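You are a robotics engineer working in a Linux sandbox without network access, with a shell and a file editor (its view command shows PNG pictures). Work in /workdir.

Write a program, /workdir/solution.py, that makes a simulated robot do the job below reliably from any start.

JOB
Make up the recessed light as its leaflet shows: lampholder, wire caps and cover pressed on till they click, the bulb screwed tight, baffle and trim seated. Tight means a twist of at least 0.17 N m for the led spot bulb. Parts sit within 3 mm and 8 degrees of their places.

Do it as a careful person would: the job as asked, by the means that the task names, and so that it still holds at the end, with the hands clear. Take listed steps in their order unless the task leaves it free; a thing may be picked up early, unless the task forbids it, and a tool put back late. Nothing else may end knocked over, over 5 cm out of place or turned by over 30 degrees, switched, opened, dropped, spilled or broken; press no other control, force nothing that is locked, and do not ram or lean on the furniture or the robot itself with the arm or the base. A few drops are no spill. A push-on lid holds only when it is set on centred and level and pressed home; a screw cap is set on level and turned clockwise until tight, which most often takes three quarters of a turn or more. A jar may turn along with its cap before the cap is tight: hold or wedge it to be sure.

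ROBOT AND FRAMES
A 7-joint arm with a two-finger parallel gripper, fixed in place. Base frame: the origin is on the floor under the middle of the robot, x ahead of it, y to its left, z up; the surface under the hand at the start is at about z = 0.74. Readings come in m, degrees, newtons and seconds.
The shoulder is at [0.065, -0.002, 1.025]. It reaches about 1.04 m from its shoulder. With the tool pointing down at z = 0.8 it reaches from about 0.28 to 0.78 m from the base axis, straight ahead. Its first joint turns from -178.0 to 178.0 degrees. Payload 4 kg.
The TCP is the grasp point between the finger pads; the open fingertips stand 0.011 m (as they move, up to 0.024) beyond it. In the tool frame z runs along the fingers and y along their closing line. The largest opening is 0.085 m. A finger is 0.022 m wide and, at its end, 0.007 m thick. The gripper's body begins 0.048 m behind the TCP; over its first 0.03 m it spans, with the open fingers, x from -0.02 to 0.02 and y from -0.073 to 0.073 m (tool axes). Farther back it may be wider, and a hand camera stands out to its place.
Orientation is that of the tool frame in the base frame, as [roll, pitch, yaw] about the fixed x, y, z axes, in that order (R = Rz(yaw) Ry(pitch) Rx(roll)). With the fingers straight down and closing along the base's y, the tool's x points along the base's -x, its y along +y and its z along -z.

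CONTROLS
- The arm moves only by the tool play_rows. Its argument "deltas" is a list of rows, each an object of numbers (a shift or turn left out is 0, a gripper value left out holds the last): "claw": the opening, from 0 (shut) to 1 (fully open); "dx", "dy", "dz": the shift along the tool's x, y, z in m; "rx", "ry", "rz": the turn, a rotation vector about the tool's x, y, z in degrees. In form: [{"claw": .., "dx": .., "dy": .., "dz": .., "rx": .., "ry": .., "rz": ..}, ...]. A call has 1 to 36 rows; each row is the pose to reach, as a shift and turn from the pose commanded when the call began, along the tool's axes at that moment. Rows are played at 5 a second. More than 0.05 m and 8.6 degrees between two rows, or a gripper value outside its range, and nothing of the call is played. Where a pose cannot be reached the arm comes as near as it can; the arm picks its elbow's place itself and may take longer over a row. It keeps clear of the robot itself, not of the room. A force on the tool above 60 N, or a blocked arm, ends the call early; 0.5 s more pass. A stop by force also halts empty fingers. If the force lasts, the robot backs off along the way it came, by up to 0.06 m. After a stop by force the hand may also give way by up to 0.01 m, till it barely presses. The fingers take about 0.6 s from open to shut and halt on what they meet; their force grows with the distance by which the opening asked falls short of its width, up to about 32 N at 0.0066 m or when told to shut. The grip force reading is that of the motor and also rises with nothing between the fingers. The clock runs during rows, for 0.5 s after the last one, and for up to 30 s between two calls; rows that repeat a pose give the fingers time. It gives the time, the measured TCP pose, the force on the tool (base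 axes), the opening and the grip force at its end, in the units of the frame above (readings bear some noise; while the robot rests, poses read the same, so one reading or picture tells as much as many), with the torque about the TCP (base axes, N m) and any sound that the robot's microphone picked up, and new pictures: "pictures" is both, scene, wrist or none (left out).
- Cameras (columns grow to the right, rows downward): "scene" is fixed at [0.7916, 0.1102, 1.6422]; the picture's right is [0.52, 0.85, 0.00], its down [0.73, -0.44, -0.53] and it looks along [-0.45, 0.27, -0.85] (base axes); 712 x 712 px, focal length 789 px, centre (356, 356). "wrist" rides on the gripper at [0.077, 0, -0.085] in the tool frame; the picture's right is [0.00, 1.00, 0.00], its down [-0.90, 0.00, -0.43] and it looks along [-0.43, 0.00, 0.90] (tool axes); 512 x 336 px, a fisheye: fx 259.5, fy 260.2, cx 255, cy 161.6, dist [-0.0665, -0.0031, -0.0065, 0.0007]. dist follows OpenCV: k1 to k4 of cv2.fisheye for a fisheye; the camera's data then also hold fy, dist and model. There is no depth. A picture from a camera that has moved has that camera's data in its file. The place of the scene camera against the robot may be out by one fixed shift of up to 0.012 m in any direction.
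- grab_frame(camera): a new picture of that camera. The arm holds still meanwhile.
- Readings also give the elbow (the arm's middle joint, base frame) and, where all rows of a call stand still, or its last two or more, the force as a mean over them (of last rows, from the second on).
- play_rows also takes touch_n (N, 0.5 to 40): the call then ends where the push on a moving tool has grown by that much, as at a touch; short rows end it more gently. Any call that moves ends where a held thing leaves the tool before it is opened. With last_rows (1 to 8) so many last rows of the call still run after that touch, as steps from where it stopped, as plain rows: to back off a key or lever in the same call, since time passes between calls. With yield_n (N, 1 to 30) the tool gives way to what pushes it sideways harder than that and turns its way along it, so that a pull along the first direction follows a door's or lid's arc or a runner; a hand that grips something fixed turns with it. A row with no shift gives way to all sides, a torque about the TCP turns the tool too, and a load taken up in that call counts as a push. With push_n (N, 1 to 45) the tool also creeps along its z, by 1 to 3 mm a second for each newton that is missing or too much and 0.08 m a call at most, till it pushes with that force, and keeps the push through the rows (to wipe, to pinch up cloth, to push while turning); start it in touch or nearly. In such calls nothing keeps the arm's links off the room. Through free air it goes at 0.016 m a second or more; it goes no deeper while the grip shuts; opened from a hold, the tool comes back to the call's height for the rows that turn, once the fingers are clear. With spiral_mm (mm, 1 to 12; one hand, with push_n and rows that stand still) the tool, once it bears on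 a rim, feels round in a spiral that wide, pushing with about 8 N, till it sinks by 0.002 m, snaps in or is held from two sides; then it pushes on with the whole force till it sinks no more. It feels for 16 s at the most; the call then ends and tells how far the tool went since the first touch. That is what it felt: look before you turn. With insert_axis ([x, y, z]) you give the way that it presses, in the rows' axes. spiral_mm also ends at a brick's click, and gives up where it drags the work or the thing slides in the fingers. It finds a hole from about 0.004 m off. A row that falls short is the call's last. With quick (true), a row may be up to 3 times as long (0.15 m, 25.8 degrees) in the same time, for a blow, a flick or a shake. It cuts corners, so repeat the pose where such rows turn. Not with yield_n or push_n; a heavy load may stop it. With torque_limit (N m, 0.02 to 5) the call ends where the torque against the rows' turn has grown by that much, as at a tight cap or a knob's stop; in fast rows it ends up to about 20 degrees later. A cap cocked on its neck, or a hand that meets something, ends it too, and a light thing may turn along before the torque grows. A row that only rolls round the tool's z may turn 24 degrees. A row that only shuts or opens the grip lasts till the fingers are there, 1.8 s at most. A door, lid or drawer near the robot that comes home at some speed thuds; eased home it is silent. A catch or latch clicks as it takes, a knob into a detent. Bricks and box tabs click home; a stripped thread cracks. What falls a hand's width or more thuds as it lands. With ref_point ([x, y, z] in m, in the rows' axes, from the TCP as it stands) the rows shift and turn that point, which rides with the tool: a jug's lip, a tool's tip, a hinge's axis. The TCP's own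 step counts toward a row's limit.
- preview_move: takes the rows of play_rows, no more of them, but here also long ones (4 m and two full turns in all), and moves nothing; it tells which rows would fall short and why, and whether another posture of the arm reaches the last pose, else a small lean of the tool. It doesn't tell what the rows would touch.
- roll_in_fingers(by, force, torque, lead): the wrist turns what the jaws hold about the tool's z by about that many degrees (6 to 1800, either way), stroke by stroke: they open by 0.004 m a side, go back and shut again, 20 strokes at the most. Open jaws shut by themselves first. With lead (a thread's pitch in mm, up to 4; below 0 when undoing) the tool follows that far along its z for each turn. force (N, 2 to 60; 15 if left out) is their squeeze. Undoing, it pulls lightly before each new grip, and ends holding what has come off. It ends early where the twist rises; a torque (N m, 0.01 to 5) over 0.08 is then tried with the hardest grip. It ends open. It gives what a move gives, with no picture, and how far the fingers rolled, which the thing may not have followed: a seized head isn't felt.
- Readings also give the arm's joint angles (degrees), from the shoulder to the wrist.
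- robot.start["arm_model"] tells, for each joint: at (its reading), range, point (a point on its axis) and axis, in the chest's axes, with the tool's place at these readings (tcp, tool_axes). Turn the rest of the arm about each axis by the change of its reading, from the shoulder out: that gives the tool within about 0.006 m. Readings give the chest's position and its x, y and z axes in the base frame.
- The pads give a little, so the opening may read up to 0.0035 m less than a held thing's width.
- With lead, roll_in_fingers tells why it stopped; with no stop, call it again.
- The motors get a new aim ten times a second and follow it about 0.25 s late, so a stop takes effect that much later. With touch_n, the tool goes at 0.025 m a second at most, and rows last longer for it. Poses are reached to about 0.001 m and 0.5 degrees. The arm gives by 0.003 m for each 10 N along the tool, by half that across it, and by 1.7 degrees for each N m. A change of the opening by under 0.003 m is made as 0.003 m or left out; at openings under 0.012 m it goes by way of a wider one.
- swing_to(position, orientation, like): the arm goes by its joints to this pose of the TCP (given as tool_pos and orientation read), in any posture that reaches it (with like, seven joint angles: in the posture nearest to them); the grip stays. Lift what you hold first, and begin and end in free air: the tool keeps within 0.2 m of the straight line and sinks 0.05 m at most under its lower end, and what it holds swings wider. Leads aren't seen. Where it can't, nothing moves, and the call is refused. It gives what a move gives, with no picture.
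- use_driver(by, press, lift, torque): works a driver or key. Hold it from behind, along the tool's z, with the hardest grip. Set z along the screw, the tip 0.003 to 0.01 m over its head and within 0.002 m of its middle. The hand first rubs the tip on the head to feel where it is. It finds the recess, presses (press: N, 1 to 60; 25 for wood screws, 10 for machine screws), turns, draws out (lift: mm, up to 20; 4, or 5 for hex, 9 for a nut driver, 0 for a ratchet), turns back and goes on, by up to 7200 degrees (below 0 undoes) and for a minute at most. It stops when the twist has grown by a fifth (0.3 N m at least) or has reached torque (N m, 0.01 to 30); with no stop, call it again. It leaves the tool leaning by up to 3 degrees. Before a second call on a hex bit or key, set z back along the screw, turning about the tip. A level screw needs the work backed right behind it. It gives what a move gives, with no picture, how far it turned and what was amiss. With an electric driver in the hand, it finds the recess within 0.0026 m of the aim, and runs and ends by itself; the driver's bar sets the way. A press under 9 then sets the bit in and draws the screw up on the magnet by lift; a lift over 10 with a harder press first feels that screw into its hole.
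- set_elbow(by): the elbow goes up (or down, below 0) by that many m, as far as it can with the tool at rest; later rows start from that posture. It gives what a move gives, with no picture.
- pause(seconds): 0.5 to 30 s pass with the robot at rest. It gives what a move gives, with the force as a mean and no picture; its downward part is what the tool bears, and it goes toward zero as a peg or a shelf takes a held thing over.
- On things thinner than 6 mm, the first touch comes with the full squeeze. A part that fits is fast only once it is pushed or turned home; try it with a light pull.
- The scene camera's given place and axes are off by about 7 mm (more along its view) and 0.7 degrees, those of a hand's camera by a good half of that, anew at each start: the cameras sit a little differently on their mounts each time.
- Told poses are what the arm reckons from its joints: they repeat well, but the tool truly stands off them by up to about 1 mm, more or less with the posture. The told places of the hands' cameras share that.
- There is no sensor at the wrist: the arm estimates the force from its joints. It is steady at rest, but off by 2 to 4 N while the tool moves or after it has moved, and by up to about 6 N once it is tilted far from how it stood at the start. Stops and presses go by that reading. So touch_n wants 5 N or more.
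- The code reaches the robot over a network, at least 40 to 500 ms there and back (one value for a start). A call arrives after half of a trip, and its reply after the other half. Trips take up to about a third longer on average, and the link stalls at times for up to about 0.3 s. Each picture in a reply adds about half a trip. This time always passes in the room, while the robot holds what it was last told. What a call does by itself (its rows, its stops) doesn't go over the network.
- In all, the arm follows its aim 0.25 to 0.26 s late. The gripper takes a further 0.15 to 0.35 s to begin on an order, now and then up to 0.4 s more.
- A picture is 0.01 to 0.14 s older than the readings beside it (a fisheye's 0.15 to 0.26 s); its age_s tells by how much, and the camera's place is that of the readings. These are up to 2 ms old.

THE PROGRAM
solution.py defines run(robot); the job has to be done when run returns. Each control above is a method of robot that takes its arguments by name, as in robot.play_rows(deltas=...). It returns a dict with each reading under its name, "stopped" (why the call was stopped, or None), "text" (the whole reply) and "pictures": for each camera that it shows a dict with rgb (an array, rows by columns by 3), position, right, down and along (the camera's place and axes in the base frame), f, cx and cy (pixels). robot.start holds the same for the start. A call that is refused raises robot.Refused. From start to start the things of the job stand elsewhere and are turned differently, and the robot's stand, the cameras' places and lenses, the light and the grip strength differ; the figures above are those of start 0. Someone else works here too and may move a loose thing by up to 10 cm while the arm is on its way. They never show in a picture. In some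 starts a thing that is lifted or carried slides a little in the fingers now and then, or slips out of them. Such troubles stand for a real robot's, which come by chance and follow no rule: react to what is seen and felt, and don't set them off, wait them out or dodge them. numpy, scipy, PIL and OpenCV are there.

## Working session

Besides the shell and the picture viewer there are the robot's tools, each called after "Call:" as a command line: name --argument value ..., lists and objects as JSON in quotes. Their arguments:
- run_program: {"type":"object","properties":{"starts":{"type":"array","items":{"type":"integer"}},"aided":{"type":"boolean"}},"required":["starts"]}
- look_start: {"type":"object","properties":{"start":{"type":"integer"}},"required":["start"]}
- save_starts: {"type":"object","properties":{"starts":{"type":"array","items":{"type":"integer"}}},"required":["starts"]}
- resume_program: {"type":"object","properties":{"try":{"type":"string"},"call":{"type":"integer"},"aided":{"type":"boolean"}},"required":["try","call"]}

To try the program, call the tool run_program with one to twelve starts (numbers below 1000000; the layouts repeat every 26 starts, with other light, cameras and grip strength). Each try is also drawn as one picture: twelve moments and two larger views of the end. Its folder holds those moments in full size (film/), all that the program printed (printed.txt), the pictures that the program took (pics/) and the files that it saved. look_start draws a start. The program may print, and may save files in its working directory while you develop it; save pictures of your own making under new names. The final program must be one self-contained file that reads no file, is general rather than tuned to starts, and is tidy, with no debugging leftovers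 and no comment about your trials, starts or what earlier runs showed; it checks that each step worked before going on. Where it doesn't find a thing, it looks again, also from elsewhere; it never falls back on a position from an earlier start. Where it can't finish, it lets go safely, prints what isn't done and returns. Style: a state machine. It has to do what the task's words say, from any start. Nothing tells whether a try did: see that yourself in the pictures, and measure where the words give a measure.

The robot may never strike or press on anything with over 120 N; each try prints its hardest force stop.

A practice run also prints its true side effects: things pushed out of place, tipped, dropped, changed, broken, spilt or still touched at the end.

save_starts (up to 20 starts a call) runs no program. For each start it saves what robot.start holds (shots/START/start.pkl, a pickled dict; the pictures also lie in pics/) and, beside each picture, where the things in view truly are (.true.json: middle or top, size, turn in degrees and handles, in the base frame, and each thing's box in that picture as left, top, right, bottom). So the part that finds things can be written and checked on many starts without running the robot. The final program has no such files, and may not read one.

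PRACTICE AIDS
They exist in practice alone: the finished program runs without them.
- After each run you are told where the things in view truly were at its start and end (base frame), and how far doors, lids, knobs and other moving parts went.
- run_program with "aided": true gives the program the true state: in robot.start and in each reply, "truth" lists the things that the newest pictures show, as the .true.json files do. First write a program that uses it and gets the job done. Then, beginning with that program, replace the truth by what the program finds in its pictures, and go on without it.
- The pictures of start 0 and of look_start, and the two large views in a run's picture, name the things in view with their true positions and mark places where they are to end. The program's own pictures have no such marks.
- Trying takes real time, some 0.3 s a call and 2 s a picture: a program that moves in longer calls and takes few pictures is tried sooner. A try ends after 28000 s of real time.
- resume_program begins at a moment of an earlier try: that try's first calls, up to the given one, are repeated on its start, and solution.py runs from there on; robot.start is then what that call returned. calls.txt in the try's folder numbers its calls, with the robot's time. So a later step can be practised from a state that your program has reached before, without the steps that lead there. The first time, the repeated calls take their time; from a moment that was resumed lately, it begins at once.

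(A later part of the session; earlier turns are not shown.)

Call:
run_program --starts '[22,12,21,8,10,1,6,15]' --aided true

```text
start 22: the program ran to its end; ended at 340 s after 188 calls; force stops 0; side effects: none; picture: runs/036_start22/film.png
truly, at the start (base frame, m): light baffle middle [0.228, 0.447, 0.758], turned 148.0 degrees; light trim ring middle [0.338, 0.634, 0.749], turned 22.0 degrees; porcelain lampholder middle [0.506, 0.259, 0.759], turned 145.0 degrees; led spot bulb middle [0.434, 0.2, 0.76], turned 7.0 degrees; push-on wire cap middle [0.588, 0.323, 0.747], turned -106.0 degrees; push-on wire cap middle [0.617, 0.23, 0.747], turned 130.0 degrees; push-on wire cap middle [0.63, 0.155, 0.747], turned 59.0 degrees; splice cover middle [0.681, 0.379, 0.745], turned -117.0 degrees
truly, at the end (base frame, m): light baffle middle [0.228, 0.447, 0.758], turned 148.0 degrees; light trim ring middle [0.338, 0.634, 0.749], turned 22.0 degrees; porcelain lampholder middle [0.41, 0.467, 0.781], turned 178.0 degrees; led spot bulb middle [0.392, 0.43, 0.796], turned -28.0 degrees; push-on wire cap middle [0.588, 0.323, 0.747], turned -106.0 degrees; push-on wire cap middle [0.617, 0.23, 0.747], turned 130.0 degrees; push-on wire cap middle [0.63, 0.155, 0.747], turned 59.0 degrees; splice cover middle [0.681, 0.379, 0.745], turned -117.0 degrees; recessed light leaflet middle [0.701, 0.621, 0.873], turned -44.0 degrees
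lampholder/carry t65: FAULT test drop at [0.21  0.001 0.044]
lampholder/examine t76: examined 0.9444 [ 0.211  -0.0403  0.0196] true-est [-0.2  1.1 -0.6] tilt 0/179.3 dyaw -61
bulb/carry t169: FAULT test drop at [ 0.034 -0.035  0.136]
bulb/examine t233: examined 0.8611 [ 0.0133 -0.0396  0.0568] true-est [ 0.   0.7 -0.8] tilt 16/16.8 dyaw -29
bulb/plan t242: FAULT there is no way to take the bulb
bulb/locate t246: not where it was 0.8802 [0.3926 0.4292 0.7968] true-est [-0.6  0.8 -0.8] tilt 16/16.8 dyaw -29
bulb/examine t253: examined 0.8051 [ 0.0132 -0.0388  0.0568] true-est [-0.5  0.1 -0.8] tilt 16/16.5 dyaw -5
bulb/plan t262: FAULT there is no way to take the bulb
bulb/locate t267: not where it was 0.8750 [0.3926 0.4298 0.7968] true-est [-0.6  0.2 -0.8] tilt 16/16.5 dyaw -5
bulb/examine t274: examined 0.9201 [ 0.0133 -0.0389  0.0562] true-est [-0.5  0.2 -0.2] tilt 16/16.6 dyaw -50
bulb/plan t283: FAULT there is no way to take the bulb
bulb/locate t287: not where it was 0.9115 [0.3927 0.4298 0.7962] true-est [-0.7  0.2 -0.2] tilt 16/16.6 dyaw -50
bulb/examine t294: examined 0.8681 [ 0.0133 -0.0388  0.0562] true-est [-0.5  0.2 -0.2] tilt 16/16.7 dyaw -61
bulb/plan t302: FAULT there is no way to take the bulb
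bulb/locate t306: not where it was 0.9219 [0.3923 0.4298 0.7962] true-est [-0.3  0.2 -0.2] tilt 16/16.7 dyaw -61
bulb/examine t312: examined 0.8125 [ 0.0136 -0.0384  0.056 ] true-est [-1.1  0.1 -0. ] tilt 16/16.3 dyaw -61
bulb/plan t321: FAULT there is no way to take the bulb
bulb/locate t326: not where it was 0.8594 [0.3925 0.4302 0.796 ] true-est [-0.5 -0.2 -0. ] tilt 16/16.3 dyaw -61
bulb/search t332: FAULT the bulb was not found
Not done: bulb, wire cap, wire cap, wire cap, cover, baffle, trim - the bulb was not found

start 12: the program ran to its end; ended at 1561 s after 699 calls; force stops 0; side effects: none; picture: runs/036_start12/film.png
truly, at the start (base frame, m): light baffle middle [0.176, 0.56, 0.758], turned 68.0 degrees; light trim ring middle [0.309, 0.705, 0.749], turned 46.0 degrees; porcelain lampholder middle [0.526, 0.071, 0.759], turned -79.0 degrees; led spot bulb middle [0.371, 0.358, 0.76], turned 129.0 degrees; push-on wire cap middle [0.563, 0.444, 0.747], turned 109.0 degrees; push-on wire cap middle [0.396, 0.281, 0.747], turned 33.0 degrees; push-on wire cap middle [0.679, 0.18, 0.747], turned 78.0 degrees; splice cover middle [0.747, 0.39, 0.745], turned 9.0 degrees
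truly, at the end (base frame, m): light baffle middle [0.41, 0.466, 0.826], turned 18.0 degrees; light trim ring middle [0.414, 0.52, 0.83], turned 39.0 degrees; porcelain lampholder middle [0.41, 0.467, 0.781], turned 6.0 degrees; led spot bulb middle [0.41, 0.467, 0.812], turned 157.0 degrees; splice cover middle [0.494, 0.383, 0.799], turned -45.0 degrees; recessed light leaflet middle [0.61, 0.684, 0.873], turned -43.0 degrees
 0.0143] true-est [-0.6 -0.5  0.7] tilt 19/20.0 dyaw -90
cover/insert t1091: spiral 7.9716
baffle/carry t1141: FAULT test drop at [-0.104  0.061  0.12 ]
baffle/examine t1151: examined 0.8639 [-0.1145  0.0722  0.0279] true-est [-0.7 -0.9  1.1] tilt 19/19.0 dyaw 60
trim/carry t1270: FAULT test drop at [-0.024  0.022  0.124]
trim/examine t1281: examined 0.6762 [-0.035   0.0411  0.0895] true-est [-1.1 -0.7  0.5] tilt 64/63.6 dyaw -46
trim/plan t1299: FAULT there is no way to take the trim
trim/locate t1302: not where it was 0.7695 [0.4145 0.5202 0.8295] true-est [-0.5 -0.2  0.5] tilt 64/63.6 dyaw -46
trim/examine t1310: examined 0.6311 [-0.0351  0.0406  0.09  ] true-est [-0.7 -0.4 -0. ] tilt 64/64.0 dyaw -46
trim/plan t1319: FAULT there is no way to take the trim
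trim/locate t1322: not where it was 0.7969 [0.4146 0.5205 0.83  ] true-est [-0.6 -0.5 -0. ] tilt 64/64.0 dyaw -46
trim/examine t1330: examined 0.6402 [-0.0348  0.0404  0.0901] true-est [-0.8 -0.1 -0.1] tilt 64/64.1 dyaw -46
trim/plan t1341: FAULT there is no way to take the trim
trim/locate t1344: not where it was 0.7578 [0.4143 0.5203 0.8301] true-est [-0.3 -0.3 -0.1] tilt 64/64.1 dyaw -46
trim/examine t1354: examined 0.6067 [-0.035   0.041   0.0899] true-est [-1.  -0.6  0.1] tilt 64/63.8 dyaw -46
trim/plan t1377: FAULT there is no way to take the trim
trim/locate t1384: not where it was 0.6189 [0.4147 0.5203 0.8299] true-est [-0.7 -0.3  0.1] tilt 64/63.8 dyaw -46
trim/examine t1394: examined 0.5886 [-0.0351  0.0408  0.0898] true-est [-0.8 -0.6  0.2] tilt 64/63.8 dyaw -46
trim/plan t1426: FAULT there is no way to take the trim
trim/locate t1439: not where it was 0.6341 [0.4146 0.5204 0.8298] true-est [-0.6 -0.4  0.2] tilt 64/63.8 dyaw -46
trim/examine t1447: examined 0.6189 [-0.0347  0.0406  0.0898] true-est [-1.  -0.1  0.2] tilt 64/64.4 dyaw -46
trim/plan t1471: FAULT there is no way to take the trim
trim/locate t1482: not where it was 0.7226 [0.4147 0.5199 0.8295] true-est [-0.7  0.1  0.5] tilt 64/63.3 dyaw -46
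trim/examine t1491: examined 0.6250 [-0.0349  0.0407  0.0899] true-est [-0.8 -0.3  0.1] tilt 64/64.0 dyaw -46
trim/plan t1515: FAULT there is no way to take the trim
trim/locate t1527: not where it was 0.6280 [0.4147 0.5203 0.8299] true-est [-0.7 -0.3  0.1] tilt 64/64.0 dyaw -46
trim/examine t1537: examined 0.5366 [-0.0334  0.0407  0.0902] true-est [-2.   0.7 -0.2] tilt 64/65.0 dyaw -46
trim/plan t1560: FAULT there is no way to take the trim
Not done: trim - there is no way to take the trim

start 21: the program ran to its end; ended at 215 s after 118 calls; force stops 0; side effects: none; picture: runs/036_start21/film.png
truly, at the start (base frame, m): light baffle middle [0.063, 0.689, 0.758], turned 133.0 degrees; light trim ring middle [0.244, 0.795, 0.749], turned -51.0 degrees; porcelain lampholder middle [0.442, 0.407, 0.759], turned -99.0 degrees; led spot bulb middle [0.557, 0.374, 0.76], turned -41.0 degrees; push-on wire cap middle [0.537, 0.488, 0.747], turned 0.0 degrees; push-on wire cap middle [0.377, 0.368, 0.747], turned -18.0 degrees; push-on wire cap middle [0.532, 0.315, 0.747], turned -27.0 degrees; splice cover middle [0.665, 0.507, 0.745], turned 84.0 degrees
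truly, at the end (base frame, m): light baffle middle [0.063, 0.689, 0.758], turned 133.0 degrees; light trim ring middle [0.244, 0.795, 0.749], turned -51.0 degrees; porcelain lampholder middle [0.642, 0.681, 0.759], turned 114.0 degrees; led spot bulb middle [0.557, 0.374, 0.76], turned -41.0 degrees; push-on wire cap middle [0.537, 0.488, 0.747], turned 0.0 degrees; push-on wire cap middle [0.532, 0.315, 0.747], turned -27.0 degrees; splice cover middle [0.665, 0.507, 0.745], turned 84.0 degrees; recessed light leaflet middle [0.479, 0.86, 0.873], turned -41.0 degrees
lampholder/pick t53: moved? 0.0000
lampholder/locate t58: not where it was 0.9479 [0.4423 0.4058 0.7567] true-est [76.7 49.2  2.3] tilt 0/1.8 dyaw 169
lampholder/carry t108: FAULT test drop at [0.141 0.059 0.093]
lampholder/examine t120: examined 0.7486 [0.1615 0.2674 0.0176] true-est [-1.9 -0.3  1.4] tilt 90/86.5 dyaw 92
lampholder/plan t131: FAULT there is no way to take the lampholder
lampholder/plan t141: FAULT there is no way to take the lampholder
lampholder/plan t151: FAULT there is no way to take the lampholder
lampholder/plan t162: FAULT there is no way to take the lampholder
lampholder/plan t180: FAULT there is no way to take the lampholder
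lampholder/plan t190: FAULT there is no way to take the lampholder
lampholder/plan t200: FAULT there is no way to take the lampholder
lampholder/plan t212: FAULT there is no way to take the lampholder
Not done: lampholder, bulb, wire cap, wire cap, wire cap, cover, baffle, trim - there is no way to take the lampholder

start 8: the program ran to its end; ended at 1365 s after 650 calls; force stops 0; side effects: none; picture: runs/036_start8/film.png
truly, at the start (base frame, m): light baffle middle [0.079, 0.568, 0.758], turned -114.0 degrees; light trim ring middle [0.215, 0.732, 0.749], turned -59.0 degrees; porcelain lampholder middle [0.543, 0.211, 0.759], turned 155.0 degrees; led spot bulb middle [0.287, 0.383, 0.76], turned -72.0 degrees; push-on wire cap middle [0.527, 0.447, 0.747], turned -155.0 degrees; push-on wire cap middle [0.351, 0.265, 0.747], turned -160.0 degrees; push-on wire cap middle [0.409, 0.258, 0.747], turned 174.0 degrees; splice cover middle [0.488, 0.337, 0.745], turned -2.0 degrees
truly, at the end (base frame, m): light baffle middle [0.339, 0.537, 0.826], turned -154.0 degrees; light trim ring middle [0.366, 0.623, 0.806], turned -46.0 degrees; porcelain lampholder middle [0.339, 0.537, 0.781], turned -173.0 degrees; led spot bulb middle [0.339, 0.537, 0.812], turned -167.0 degrees; splice cover middle [0.423, 0.454, 0.799], turned -45.0 degrees; recessed light leaflet middle [0.53, 0.762, 0.873], turned -49.0 degrees
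amined 0.9286 [0.2377 0.0087 0.0004] true-est [-2.3  0.7  4.6] tilt 180/178.9 dyaw -90
baffle/carry t961: FAULT test drop at [-0.001  0.     0.135]
baffle/examine t980: examined 0.5417 [ 0.0044 -0.0027  0.0905] true-est [ 0.4 -0.6 -0.5] tilt 6/6.0 dyaw -154
trim/carry t1085: FAULT test drop at [-0.062  0.06   0.125]
trim/examine t1096: examined 0.5950 [-0.0415  0.0781  0.0634] true-est [0.5 0.8 2.6] tilt 61/59.6 dyaw -119
trim/plan t1111: FAULT there is no way to take the trim
trim/locate t1117: not where it was 0.5976 [0.3654 0.6214 0.806 ] true-est [0.6 1.6 0. ] tilt 61/61.1 dyaw -119
trim/examine t1126: examined 0.7868 [-0.042   0.0784  0.0665] true-est [ 0.6  0.3 -0.5] tilt 61/61.0 dyaw -119
trim/plan t1148: FAULT there is no way to take the trim
trim/locate t1154: not where it was 0.6402 [0.3653 0.6216 0.8065] true-est [ 0.7  1.4 -0.5] tilt 61/61.0 dyaw -119
trim/examine t1164: examined 0.8051 [-0.0422  0.0788  0.0664] true-est [ 0.5 -0.1 -0.4] tilt 61/60.8 dyaw -119
trim/plan t1184: FAULT there is no way to take the trim
trim/locate t1190: not where it was 0.6768 [0.3652 0.6219 0.8064] true-est [ 0.8  1.1 -0.4] tilt 61/60.8 dyaw -119
trim/examine t1200: examined 0.6507 [-0.0416  0.0783  0.0667] true-est [ 0.5  0.7 -0.7] tilt 61/60.7 dyaw -119
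trim/plan t1221: FAULT there is no way to take the trim
trim/locate t1227: not where it was 0.6341 [0.3652 0.6215 0.8067] true-est [ 0.8  1.5 -0.7] tilt 61/60.7 dyaw -119
trim/examine t1237: examined 0.5762 [-0.0418  0.0785  0.0637] true-est [0.5 0.5 2.3] tilt 61/59.8 dyaw -119
trim/plan t1252: FAULT there is no way to take the trim
trim/locate t1258: not where it was 0.5366 [0.3661 0.6218 0.8037] true-est [-0.1  1.2  2.3] tilt 61/59.8 dyaw -119
trim/examine t1268: examined 0.7132 [-0.0417  0.0781  0.0663] true-est [ 0.6  0.8 -0.3] tilt 61/60.4 dyaw -119
trim/plan t1289: FAULT there is no way to take the trim
trim/locate t1295: not where it was 0.6402 [0.3652 0.6218 0.8063] true-est [ 0.8  1.2 -0.3] tilt 61/60.4 dyaw -119
trim/examine t1305: examined 0.7904 [-0.0423  0.0783  0.0673] true-est [ 0.9  0.2 -1.3] tilt 61/61.0 dyaw -119
trim/plan t1326: FAULT there is no way to take the trim
trim/locate t1332: not where it was 0.5366 [0.3653 0.6216 0.8073] true-est [ 0.7  1.4 -1.3] tilt 61/61.0 dyaw -119
trim/examine t1342: examined 0.7868 [-0.0421  0.0787  0.0665] true-est [ 0.6  0.  -0.5] tilt 61/61.0 dyaw -119
trim/plan t1364: FAULT there is no way to take the trim
Not done: trim - there is no way to take the trim

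start 10: the program ran to its end; ended at 280 s after 143 calls; force stops 0; side effects: none; picture: runs/036_start10/film.png
truly, at the start (base frame, m): light baffle middle [0.265, 0.516, 0.758], turned -14.0 degrees; light trim ring middle [0.315, 0.726, 0.749], turned -134.0 degrees; porcelain lampholder middle [0.419, 0.331, 0.759], turned -101.0 degrees; led spot bulb middle [0.529, 0.288, 0.76], turned 84.0 degrees; push-on wire cap middle [0.563, 0.117, 0.747], turned -155.0 degrees; push-on wire cap middle [0.374, 0.415, 0.747], turned 75.0 degrees; push-on wire cap middle [0.578, 0.236, 0.747], turned 149.0 degrees; splice cover middle [0.629, 0.348, 0.745], turned 15.0 degrees
truly, at the end (base frame, m): light baffle middle [0.265, 0.516, 0.758], turned -14.0 degrees; light trim ring middle [0.315, 0.726, 0.749], turned -134.0 degrees; porcelain lampholder middle [0.443, 0.468, 0.785], turned -45.0 degrees; led spot bulb middle [0.529, 0.288, 0.76], turned 84.0 degrees; push-on wire cap middle [0.563, 0.117, 0.747], turned -155.0 degrees; push-on wire cap middle [0.374, 0.415, 0.747], turned 75.0 degrees; push-on wire cap middle [0.578, 0.236, 0.747], turned 149.0 degrees; splice cover middle [0.629, 0.348, 0.745], turned 15.0 degrees; recessed light leaflet middle [0.64, 0.741, 0.873], turned -44.0 degrees
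lampholder/carry t69: FAULT test drop at [ 0.024 -0.025  0.121]
lampholder/examine t83: examined 0.8090 [ 0.022  -0.0258  0.0436] true-est [ 0.4 -0.2  1.4] tilt 17/16.1 dyaw -45
lampholder/plan t94: FAULT there is no way to take the lampholder
lampholder/locate t98: not where it was 0.7604 [0.4427 0.4681 0.7836] true-est [ 0.3 -0.1  1.4] tilt 17/16.1 dyaw -45
lampholder/examine t106: examined 0.8368 [ 0.0222 -0.0259  0.0438] true-est [0.3 0.  1.2] tilt 17/16.1 dyaw -45
lampholder/plan t123: FAULT there is no way to take the lampholder
lampholder/locate t127: not where it was 0.7674 [0.4426 0.468  0.7838] true-est [ 0.4 -0.   1.2] tilt 17/16.1 dyaw -45
lampholder/examine t138: examined 0.7188 [ 0.0218 -0.0262  0.0433] true-est [ 0.7 -0.   1.7] tilt 17/15.7 dyaw -47
lampholder/plan t153: FAULT there is no way to take the lampholder
lampholder/locate t157: not where it was 0.7882 [0.442  0.4681 0.7857] true-est [ 1.  -0.1 -0.7] tilt 17/14.0 dyaw -47
lampholder/examine t169: examined 0.9236 [ 0.0223 -0.0268  0.0465] true-est [ 0.8  0.7 -1.5] tilt 17/163.2 dyaw 138
lampholder/plan t177: FAULT there is no way to take the lampholder
lampholder/locate t181: not where it was 0.8542 [0.4426 0.4671 0.7865] true-est [ 0.4  0.9 -1.5] tilt 17/16.8 dyaw -42
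lampholder/examine t190: examined 0.8438 [ 0.0216 -0.026   0.0435] true-est [ 0.8 -0.3  1.5] tilt 17/16.3 dyaw -48
lampholder/plan t206: FAULT there is no way to take the lampholder
lampholder/locate t210: not where it was 0.7500 [0.4423 0.4684 0.7835] true-est [ 0.7 -0.4  1.5] tilt 17/16.3 dyaw -48
lampholder/examine t219: examined 0.8819 [ 0.0222 -0.0264  0.0457] true-est [ 0.7  0.4 -0.7] tilt 17/162.5 dyaw 138
lampholder/plan t226: FAULT there is no way to take the lampholder
lampholder/locate t231: not where it was 1.0000 [0.4426 0.4676 0.7857] true-est [ 0.4  0.4 -0.7] tilt 17/17.5 dyaw -42
lampholder/examine t242: examined 0.8403 [ 0.0219 -0.026   0.0443] true-est [ 0.6 -0.1  0.7] tilt 17/15.5 dyaw -43
lampholder/plan t256: FAULT there is no way to take the lampholder
lampholder/locate t260: not where it was 0.7812 [0.4426 0.4677 0.7843] true-est [0.4 0.3 0.7] tilt 17/15.5 dyaw -43
lampholder/examine t269: examined 0.7426 [ 0.0218 -0.026   0.0442] true-est [ 0.6 -0.2  0.8] tilt 17/16.1 dyaw -45
lampholder/plan t278: FAULT there is no way to take the lampholder
Not done: lampholder, bulb, wire cap, wire cap, wire cap, cover, baffle, trim - there is no way to take the lampholder

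start 1: the program ran to its end; ended at 429 s after 177 calls; force stops 0; side effects: none; picture: runs/036_start1/film.png
truly, at the start (base frame, m): light baffle middle [0.187, 0.487, 0.758], turned -19.0 degrees; light trim ring middle [0.358, 0.634, 0.749], turned 44.0 degrees; porcelain lampholder middle [0.436, 0.187, 0.759], turned -154.0 degrees; led spot bulb middle [0.722, 0.179, 0.76], turned -114.0 degrees; push-on wire cap middle [0.566, 0.447, 0.747], turned 9.0 degrees; push-on wire cap middle [0.474, 0.108, 0.747], turned -159.0 degrees; push-on wire cap middle [0.548, 0.068, 0.747], turned 164.0 degrees; splice cover middle [0.63, 0.251, 0.745], turned -52.0 degrees
truly, at the end (base frame, m): light baffle middle [0.187, 0.487, 0.758], turned -19.0 degrees; light trim ring middle [0.358, 0.634, 0.749], turned 44.0 degrees; porcelain lampholder middle [0.446, 0.431, 0.781], turned 60.0 degrees; led spot bulb middle [0.596, 0.419, 0.76], turned -167.0 degrees; push-on wire cap middle [0.555, 0.456, 0.747], turned 103.0 degrees; push-on wire cap middle [0.474, 0.108, 0.747], turned -159.0 degrees; push-on wire cap middle [0.548, 0.068, 0.747], turned 164.0 degrees; splice cover middle [0.63, 0.251, 0.745], turned -52.0 degrees; recessed light leaflet middle [0.726, 0.546, 0.873], turned -29.0 degrees
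lampholder/carry t72: FAULT test drop at [ 0.082 -0.09   0.094]
lampholder/examine t93: examined 0.9792 [ 0.0817 -0.1543  0.0171] true-est [0.2 0.7 1.9] tilt 180/179.6 dyaw -115
bulb/carry t305: FAULT test drop at [0.152 0.123 0.047]
bulb/examine t321: examined 0.9554 [0.1138 0.098  0.0192] true-est [-0.1 -0.6  0.8] tilt 74/73.6 dyaw 73
bulb/plan t334: FAULT there is no way to take the bulb
bulb/plan t347: FAULT there is no way to take the bulb
bulb/plan t367: FAULT there is no way to take the bulb
bulb/plan t379: FAULT there is no way to take the bulb
bulb/plan t391: FAULT there is no way to take the bulb
bulb/plan t402: FAULT there is no way to take the bulb
bulb/plan t414: FAULT there is no way to take the bulb
bulb/plan t426: FAULT there is no way to take the bulb
Not done: bulb, wire cap, wire cap, wire cap, cover, baffle, trim - there is no way to take the bulb

start 6: the program ran to its end; ended at 820 s after 427 calls; force stops 0; side effects: cl lamp on the floor; picture: runs/036_start6/film.png
truly, at the start (base frame, m): light baffle middle [0.32, 0.488, 0.758], turned 178.0 degrees; light trim ring middle [0.554, 0.627, 0.749], turned -166.0 degrees; porcelain lampholder middle [0.569, 0.266, 0.759], turned -13.0 degrees; led spot bulb middle [0.284, 0.029, 0.76], turned 85.0 degrees; push-on wire cap middle [0.404, 0.204, 0.747], turned 41.0 degrees; push-on wire cap middle [0.283, 0.346, 0.747], turned -7.0 degrees; push-on wire cap middle [0.561, 0.371, 0.747], turned -59.0 degrees; splice cover middle [0.501, 0.094, 0.745], turned -28.0 degrees
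truly, at the end (base frame, m): light baffle middle [0.32, 0.488, 0.758], turned 178.0 degrees; light trim ring middle [0.554, 0.627, 0.749], turned -166.0 degrees; porcelain lampholder middle [0.47, 0.39, 0.781], turned -56.0 degrees; push-on wire cap middle [0.404, 0.204, 0.747], turned 41.0 degrees; push-on wire cap middle [0.283, 0.346, 0.747], turned -7.0 degrees; push-on wire cap middle [0.561, 0.371, 0.747], turned -59.0 degrees; splice cover middle [0.501, 0.094, 0.745], turned -28.0 degrees
lampholder/carry t58: FAULT test drop at [0.069 0.073 0.121]
lampholder/examine t69: examined 0.9653 [0.0694 0.1184 0.0186] true-est [-0.3 -0.5  0.4] tilt 90/90.8 dyaw -91
bulb/carry t261: FAULT test drop at [ 0.339 -0.139  0.055]
bulb/examine t366: examined 0.4711 [-0.1958  0.0135  0.0495] true-est [ -26.4 -406.3 -769.5] tilt 74/91.9 dyaw 27
bulb/examine t482: examined 0.5391 [0.0841 0.1396 0.1273] true-est [-153.5 -126.8 -847.3] tilt 74/128.0 dyaw -83
bulb/examine t496: examined 0.4766 [-0.1864 -0.0009  0.0684] true-est [ -12.1 -396.9 -788.4] tilt 74/108.2 dyaw 52
bulb/examine t612: examined 0.5234 [0.0832 0.1406 0.1266] true-est [-154.5 -127.7 -846.6] tilt 74/128.6 dyaw -83
bulb/examine t752: examined 0.4922 [0.0831 0.1401 0.1267] true-est [-153.9 -127.8 -846.7] tilt 74/128.3 dyaw -82
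bulb/examine t767: examined 0.4766 [-0.1879 -0.0005  0.0673] true-est [ -12.4 -398.4 -787.3] tilt 74/108.6 dyaw 52
bulb/examine t790: examined 0.4500 [-0.0717  0.2192  0.019 ] true-est [-232.5 -282.9 -739. ] tilt 74/79.6 dyaw 162
bulb/search t818: FAULT the bulb was not found
Not done: bulb, wire cap, wire cap, wire cap, cover, baffle, trim - the bulb was not found

start 15: the program ran to its end; ended at 519 s after 213 calls; force stops 0; side effects: none; picture: runs/036_start15/film.png
truly, at the start (base frame, m): light baffle middle [0.422, 0.153, 0.758], turned 59.0 degrees; light trim ring middle [0.625, 0.143, 0.749], turned -14.0 degrees; porcelain lampholder middle [0.467, -0.288, 0.759], turned -174.0 degrees; led spot bulb middle [0.43, -0.114, 0.76], turned -101.0 degrees; push-on wire cap middle [0.67, -0.054, 0.747], turned 42.0 degrees; push-on wire cap middle [0.445, -0.48, 0.747], turned -103.0 degrees; push-on wire cap middle [0.587, -0.428, 0.747], turned -137.0 degrees; splice cover middle [0.57, -0.329, 0.745], turned 169.0 degrees
truly, at the end (base frame, m): light baffle middle [0.422, 0.153, 0.758], turned 59.0 degrees; light trim ring middle [0.625, 0.143, 0.749], turned -14.0 degrees; porcelain lampholder middle [0.57, -0.11, 0.781], turned -92.0 degrees; led spot bulb middle [0.57, -0.11, 0.812], turned -147.0 degrees; push-on wire cap middle [0.481, -0.094, 0.749], turned -124.0 degrees; push-on wire cap middle [0.445, -0.48, 0.747], turned -103.0 degrees; push-on wire cap middle [0.587, -0.428, 0.747], turned -137.0 degrees; splice cover middle [0.57, -0.329, 0.745], turned 169.0 degrees; recessed light leaflet middle [0.867, -0.04, 0.873], turned -91.0 degrees
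lampholder/carry t58: FAULT test drop at [0.2   0.091 0.03 ]
lampholder/examine t70: examined 0.9722 [0.2    0.0915 0.0203] true-est [ 1.   0.  -1.3] tilt 0/178.8 dyaw -151
cap/carry t444: FAULT test drop at [-0.022 -0.12   0.02 ]
cap/examine t459: examined 1.0000 [-0.0153 -0.0889  0.0114] true-est [ 0.3  0.6 -2.4] tilt 180/0.9 dyaw -124
cap/plan t466: FAULT there is no way to take the wire cap
cap/plan t473: FAULT there is no way to take the wire cap
cap/plan t480: FAULT there is no way to take the wire cap
cap/plan t487: FAULT there is no way to take the wire cap
cap/plan t494: FAULT there is no way to take the wire cap
cap/plan t501: FAULT there is no way to take the wire cap
cap/plan t509: FAULT there is no way to take the wire cap
cap/plan t516: FAULT there is no way to take the wire cap
Not done: wire cap, wire cap, wire cap, cover, baffle, trim - there is no way to take the wire cap
```

```bash
cd /workdir && cat dev/mk.sh && sh dev/mk.sh && wc -l dev/p*.py dev/dbg.py solution.py && cat dev/dbg.py
```

```text
cd /workdir; cat dev/p1_geom.py dev/p2_view.py dev/p2b_find.py dev/p3_arm.py dev/p4_bench.py dev/dbg.py dev/p5_job.py "$@" > solution.py; python3 -c "import ast;ast.parse(open('solution.py').read())"
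   155 dev/p1_geom.py
   307 dev/p2_view.py
   290 dev/p2b_find.py
   324 dev/p3_arm.py
   375 dev/p4_bench.py
   514 dev/p5_job.py
    48 dev/dbg.py
  2013 solution.py
  4026 total


import pickle as _pk
_n = [0]; _state = ["", ""]
def LOG(reply, tag=""):
    keep = [l for l in reply["text"].split("\n") if not l.startswith(("chest", "elbow", "joints allow", "mean force", "grip_force"))]
    open("log.txt", "a").write(tag + " | ".join(keep).replace("joint angles","q").replace("orientation","o").replace("tool_pos","p").replace("grip_","").replace("the force on the tool changed by as much as was asked","TOUCH").split("; the commanded")[0].replace(", "," ") + "\n")
def _fmt(a):
    with np.printoptions(precision=4, suppress=True, linewidth=200):
        return " ".join(("%.4f" % x if isinstance(x, float) else str(x)) for x in a)
def NOTE(*a):
    open("log.txt", "a").write("## " + _fmt(a) + "\n")
def TELL(*a):
    NOTE("!!", *a); print("%s/%s t%.0f:" % (_state[1], _state[0], _job[0].arm.reply["t"]), _fmt(a)[:150])
_job = [None]; _truth = [None]
def TRACE(state, job):
    _job[0] = job
    _state[:] = state, job.steps[0].shape.name.split()[-1] if job.steps else "end"
    open("log.txt", "a").write("==== %s %s\n" % (_state[1], state))
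def SAVE(reply, arm):
    _n[0] += 1
    pic = list(reply["pictures"].values())[0]
    f = f"v{_n[0]:03d}_{_state[1]}_{_state[0]}.pkl"
    NOTE("pic", f); job = _job[0]; _truth[0] = reply.get("truth")
    tup = lambda P: None if P is None else (P.p, P.R)
    _pk.dump(dict(pic=pic, p=arm.pose.p, R=arm.pose.R, mount=arm.mount.copy(), width=arm.width, truth=reply.get("truth"), t=arm.reply["t"],
                  H=tup(job.bench.housing) if job.bench else None, grip=tup(job.grip), thing=tup(job.thing.pose) if job.thing else None,
                  things=[(x.shape.name, x.pose.p, x.pose.R, x.fixed) for x in job.bench.things] if job.bench else []), open(f, "wb"))
_KEY = {'lampholder': 'lampholder', 'bulb': 'bulb', 'wire cap': 'cap', 'cover': 'cover', 'baffle': 'baffle', 'trim': 'ring'}
def TRUE(shape, pose):
    T = [t for t in _truth[0] or [] if _KEY[shape.name] in t["name"]]
    if not T: return "no truth"
    t = min(T, key=lambda t: np.linalg.norm(pose(shape.middle) - t["centre"]))
    return "true-est %s tilt %s/%.1f dyaw %.0f" % (((t["centre"] - pose(shape.middle)) * 1000).round(1), t["tilt"], angle_between(pose.axis, UP),
        wrap(t["yaw"] - bearing(pose.axis if abs(pose.axis[2]) < 0.9 else pose.R[:, 0])))

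DROPS = ""
_rng = [None]; _dropped = set()
def DROP(job, way):
    key = (len(job.steps),)
    if not way or not job.move.final or key in _dropped or job.shape.name.split()[-1] not in DROPS: return
    _rng[0] = _rng[0] or np.random.default_rng(int(abs(job.robot.start["pictures"]["scene"]["position"][0]) * 1e6) + len(DROPS))
    _dropped.add(key)
    if job.shape is CAP and _rng[0].random() < 0.5: return
    k = max(1, int(len(way) * _rng[0].uniform(0.45, 1.05)))
    job.arm.follow(way[:k])
    job.arm.set_opening(job.arm.width + 0.012); job.arm.set_opening(job.shut_to() if job.shape.radius < 0.05 else 0.085); job.arm.width = 0.0
    raise Fault("test drop at %s" % job.bench.housing.inverse()((job.arm.pose @ job.grip)(job.shape.middle)).round(3))
```

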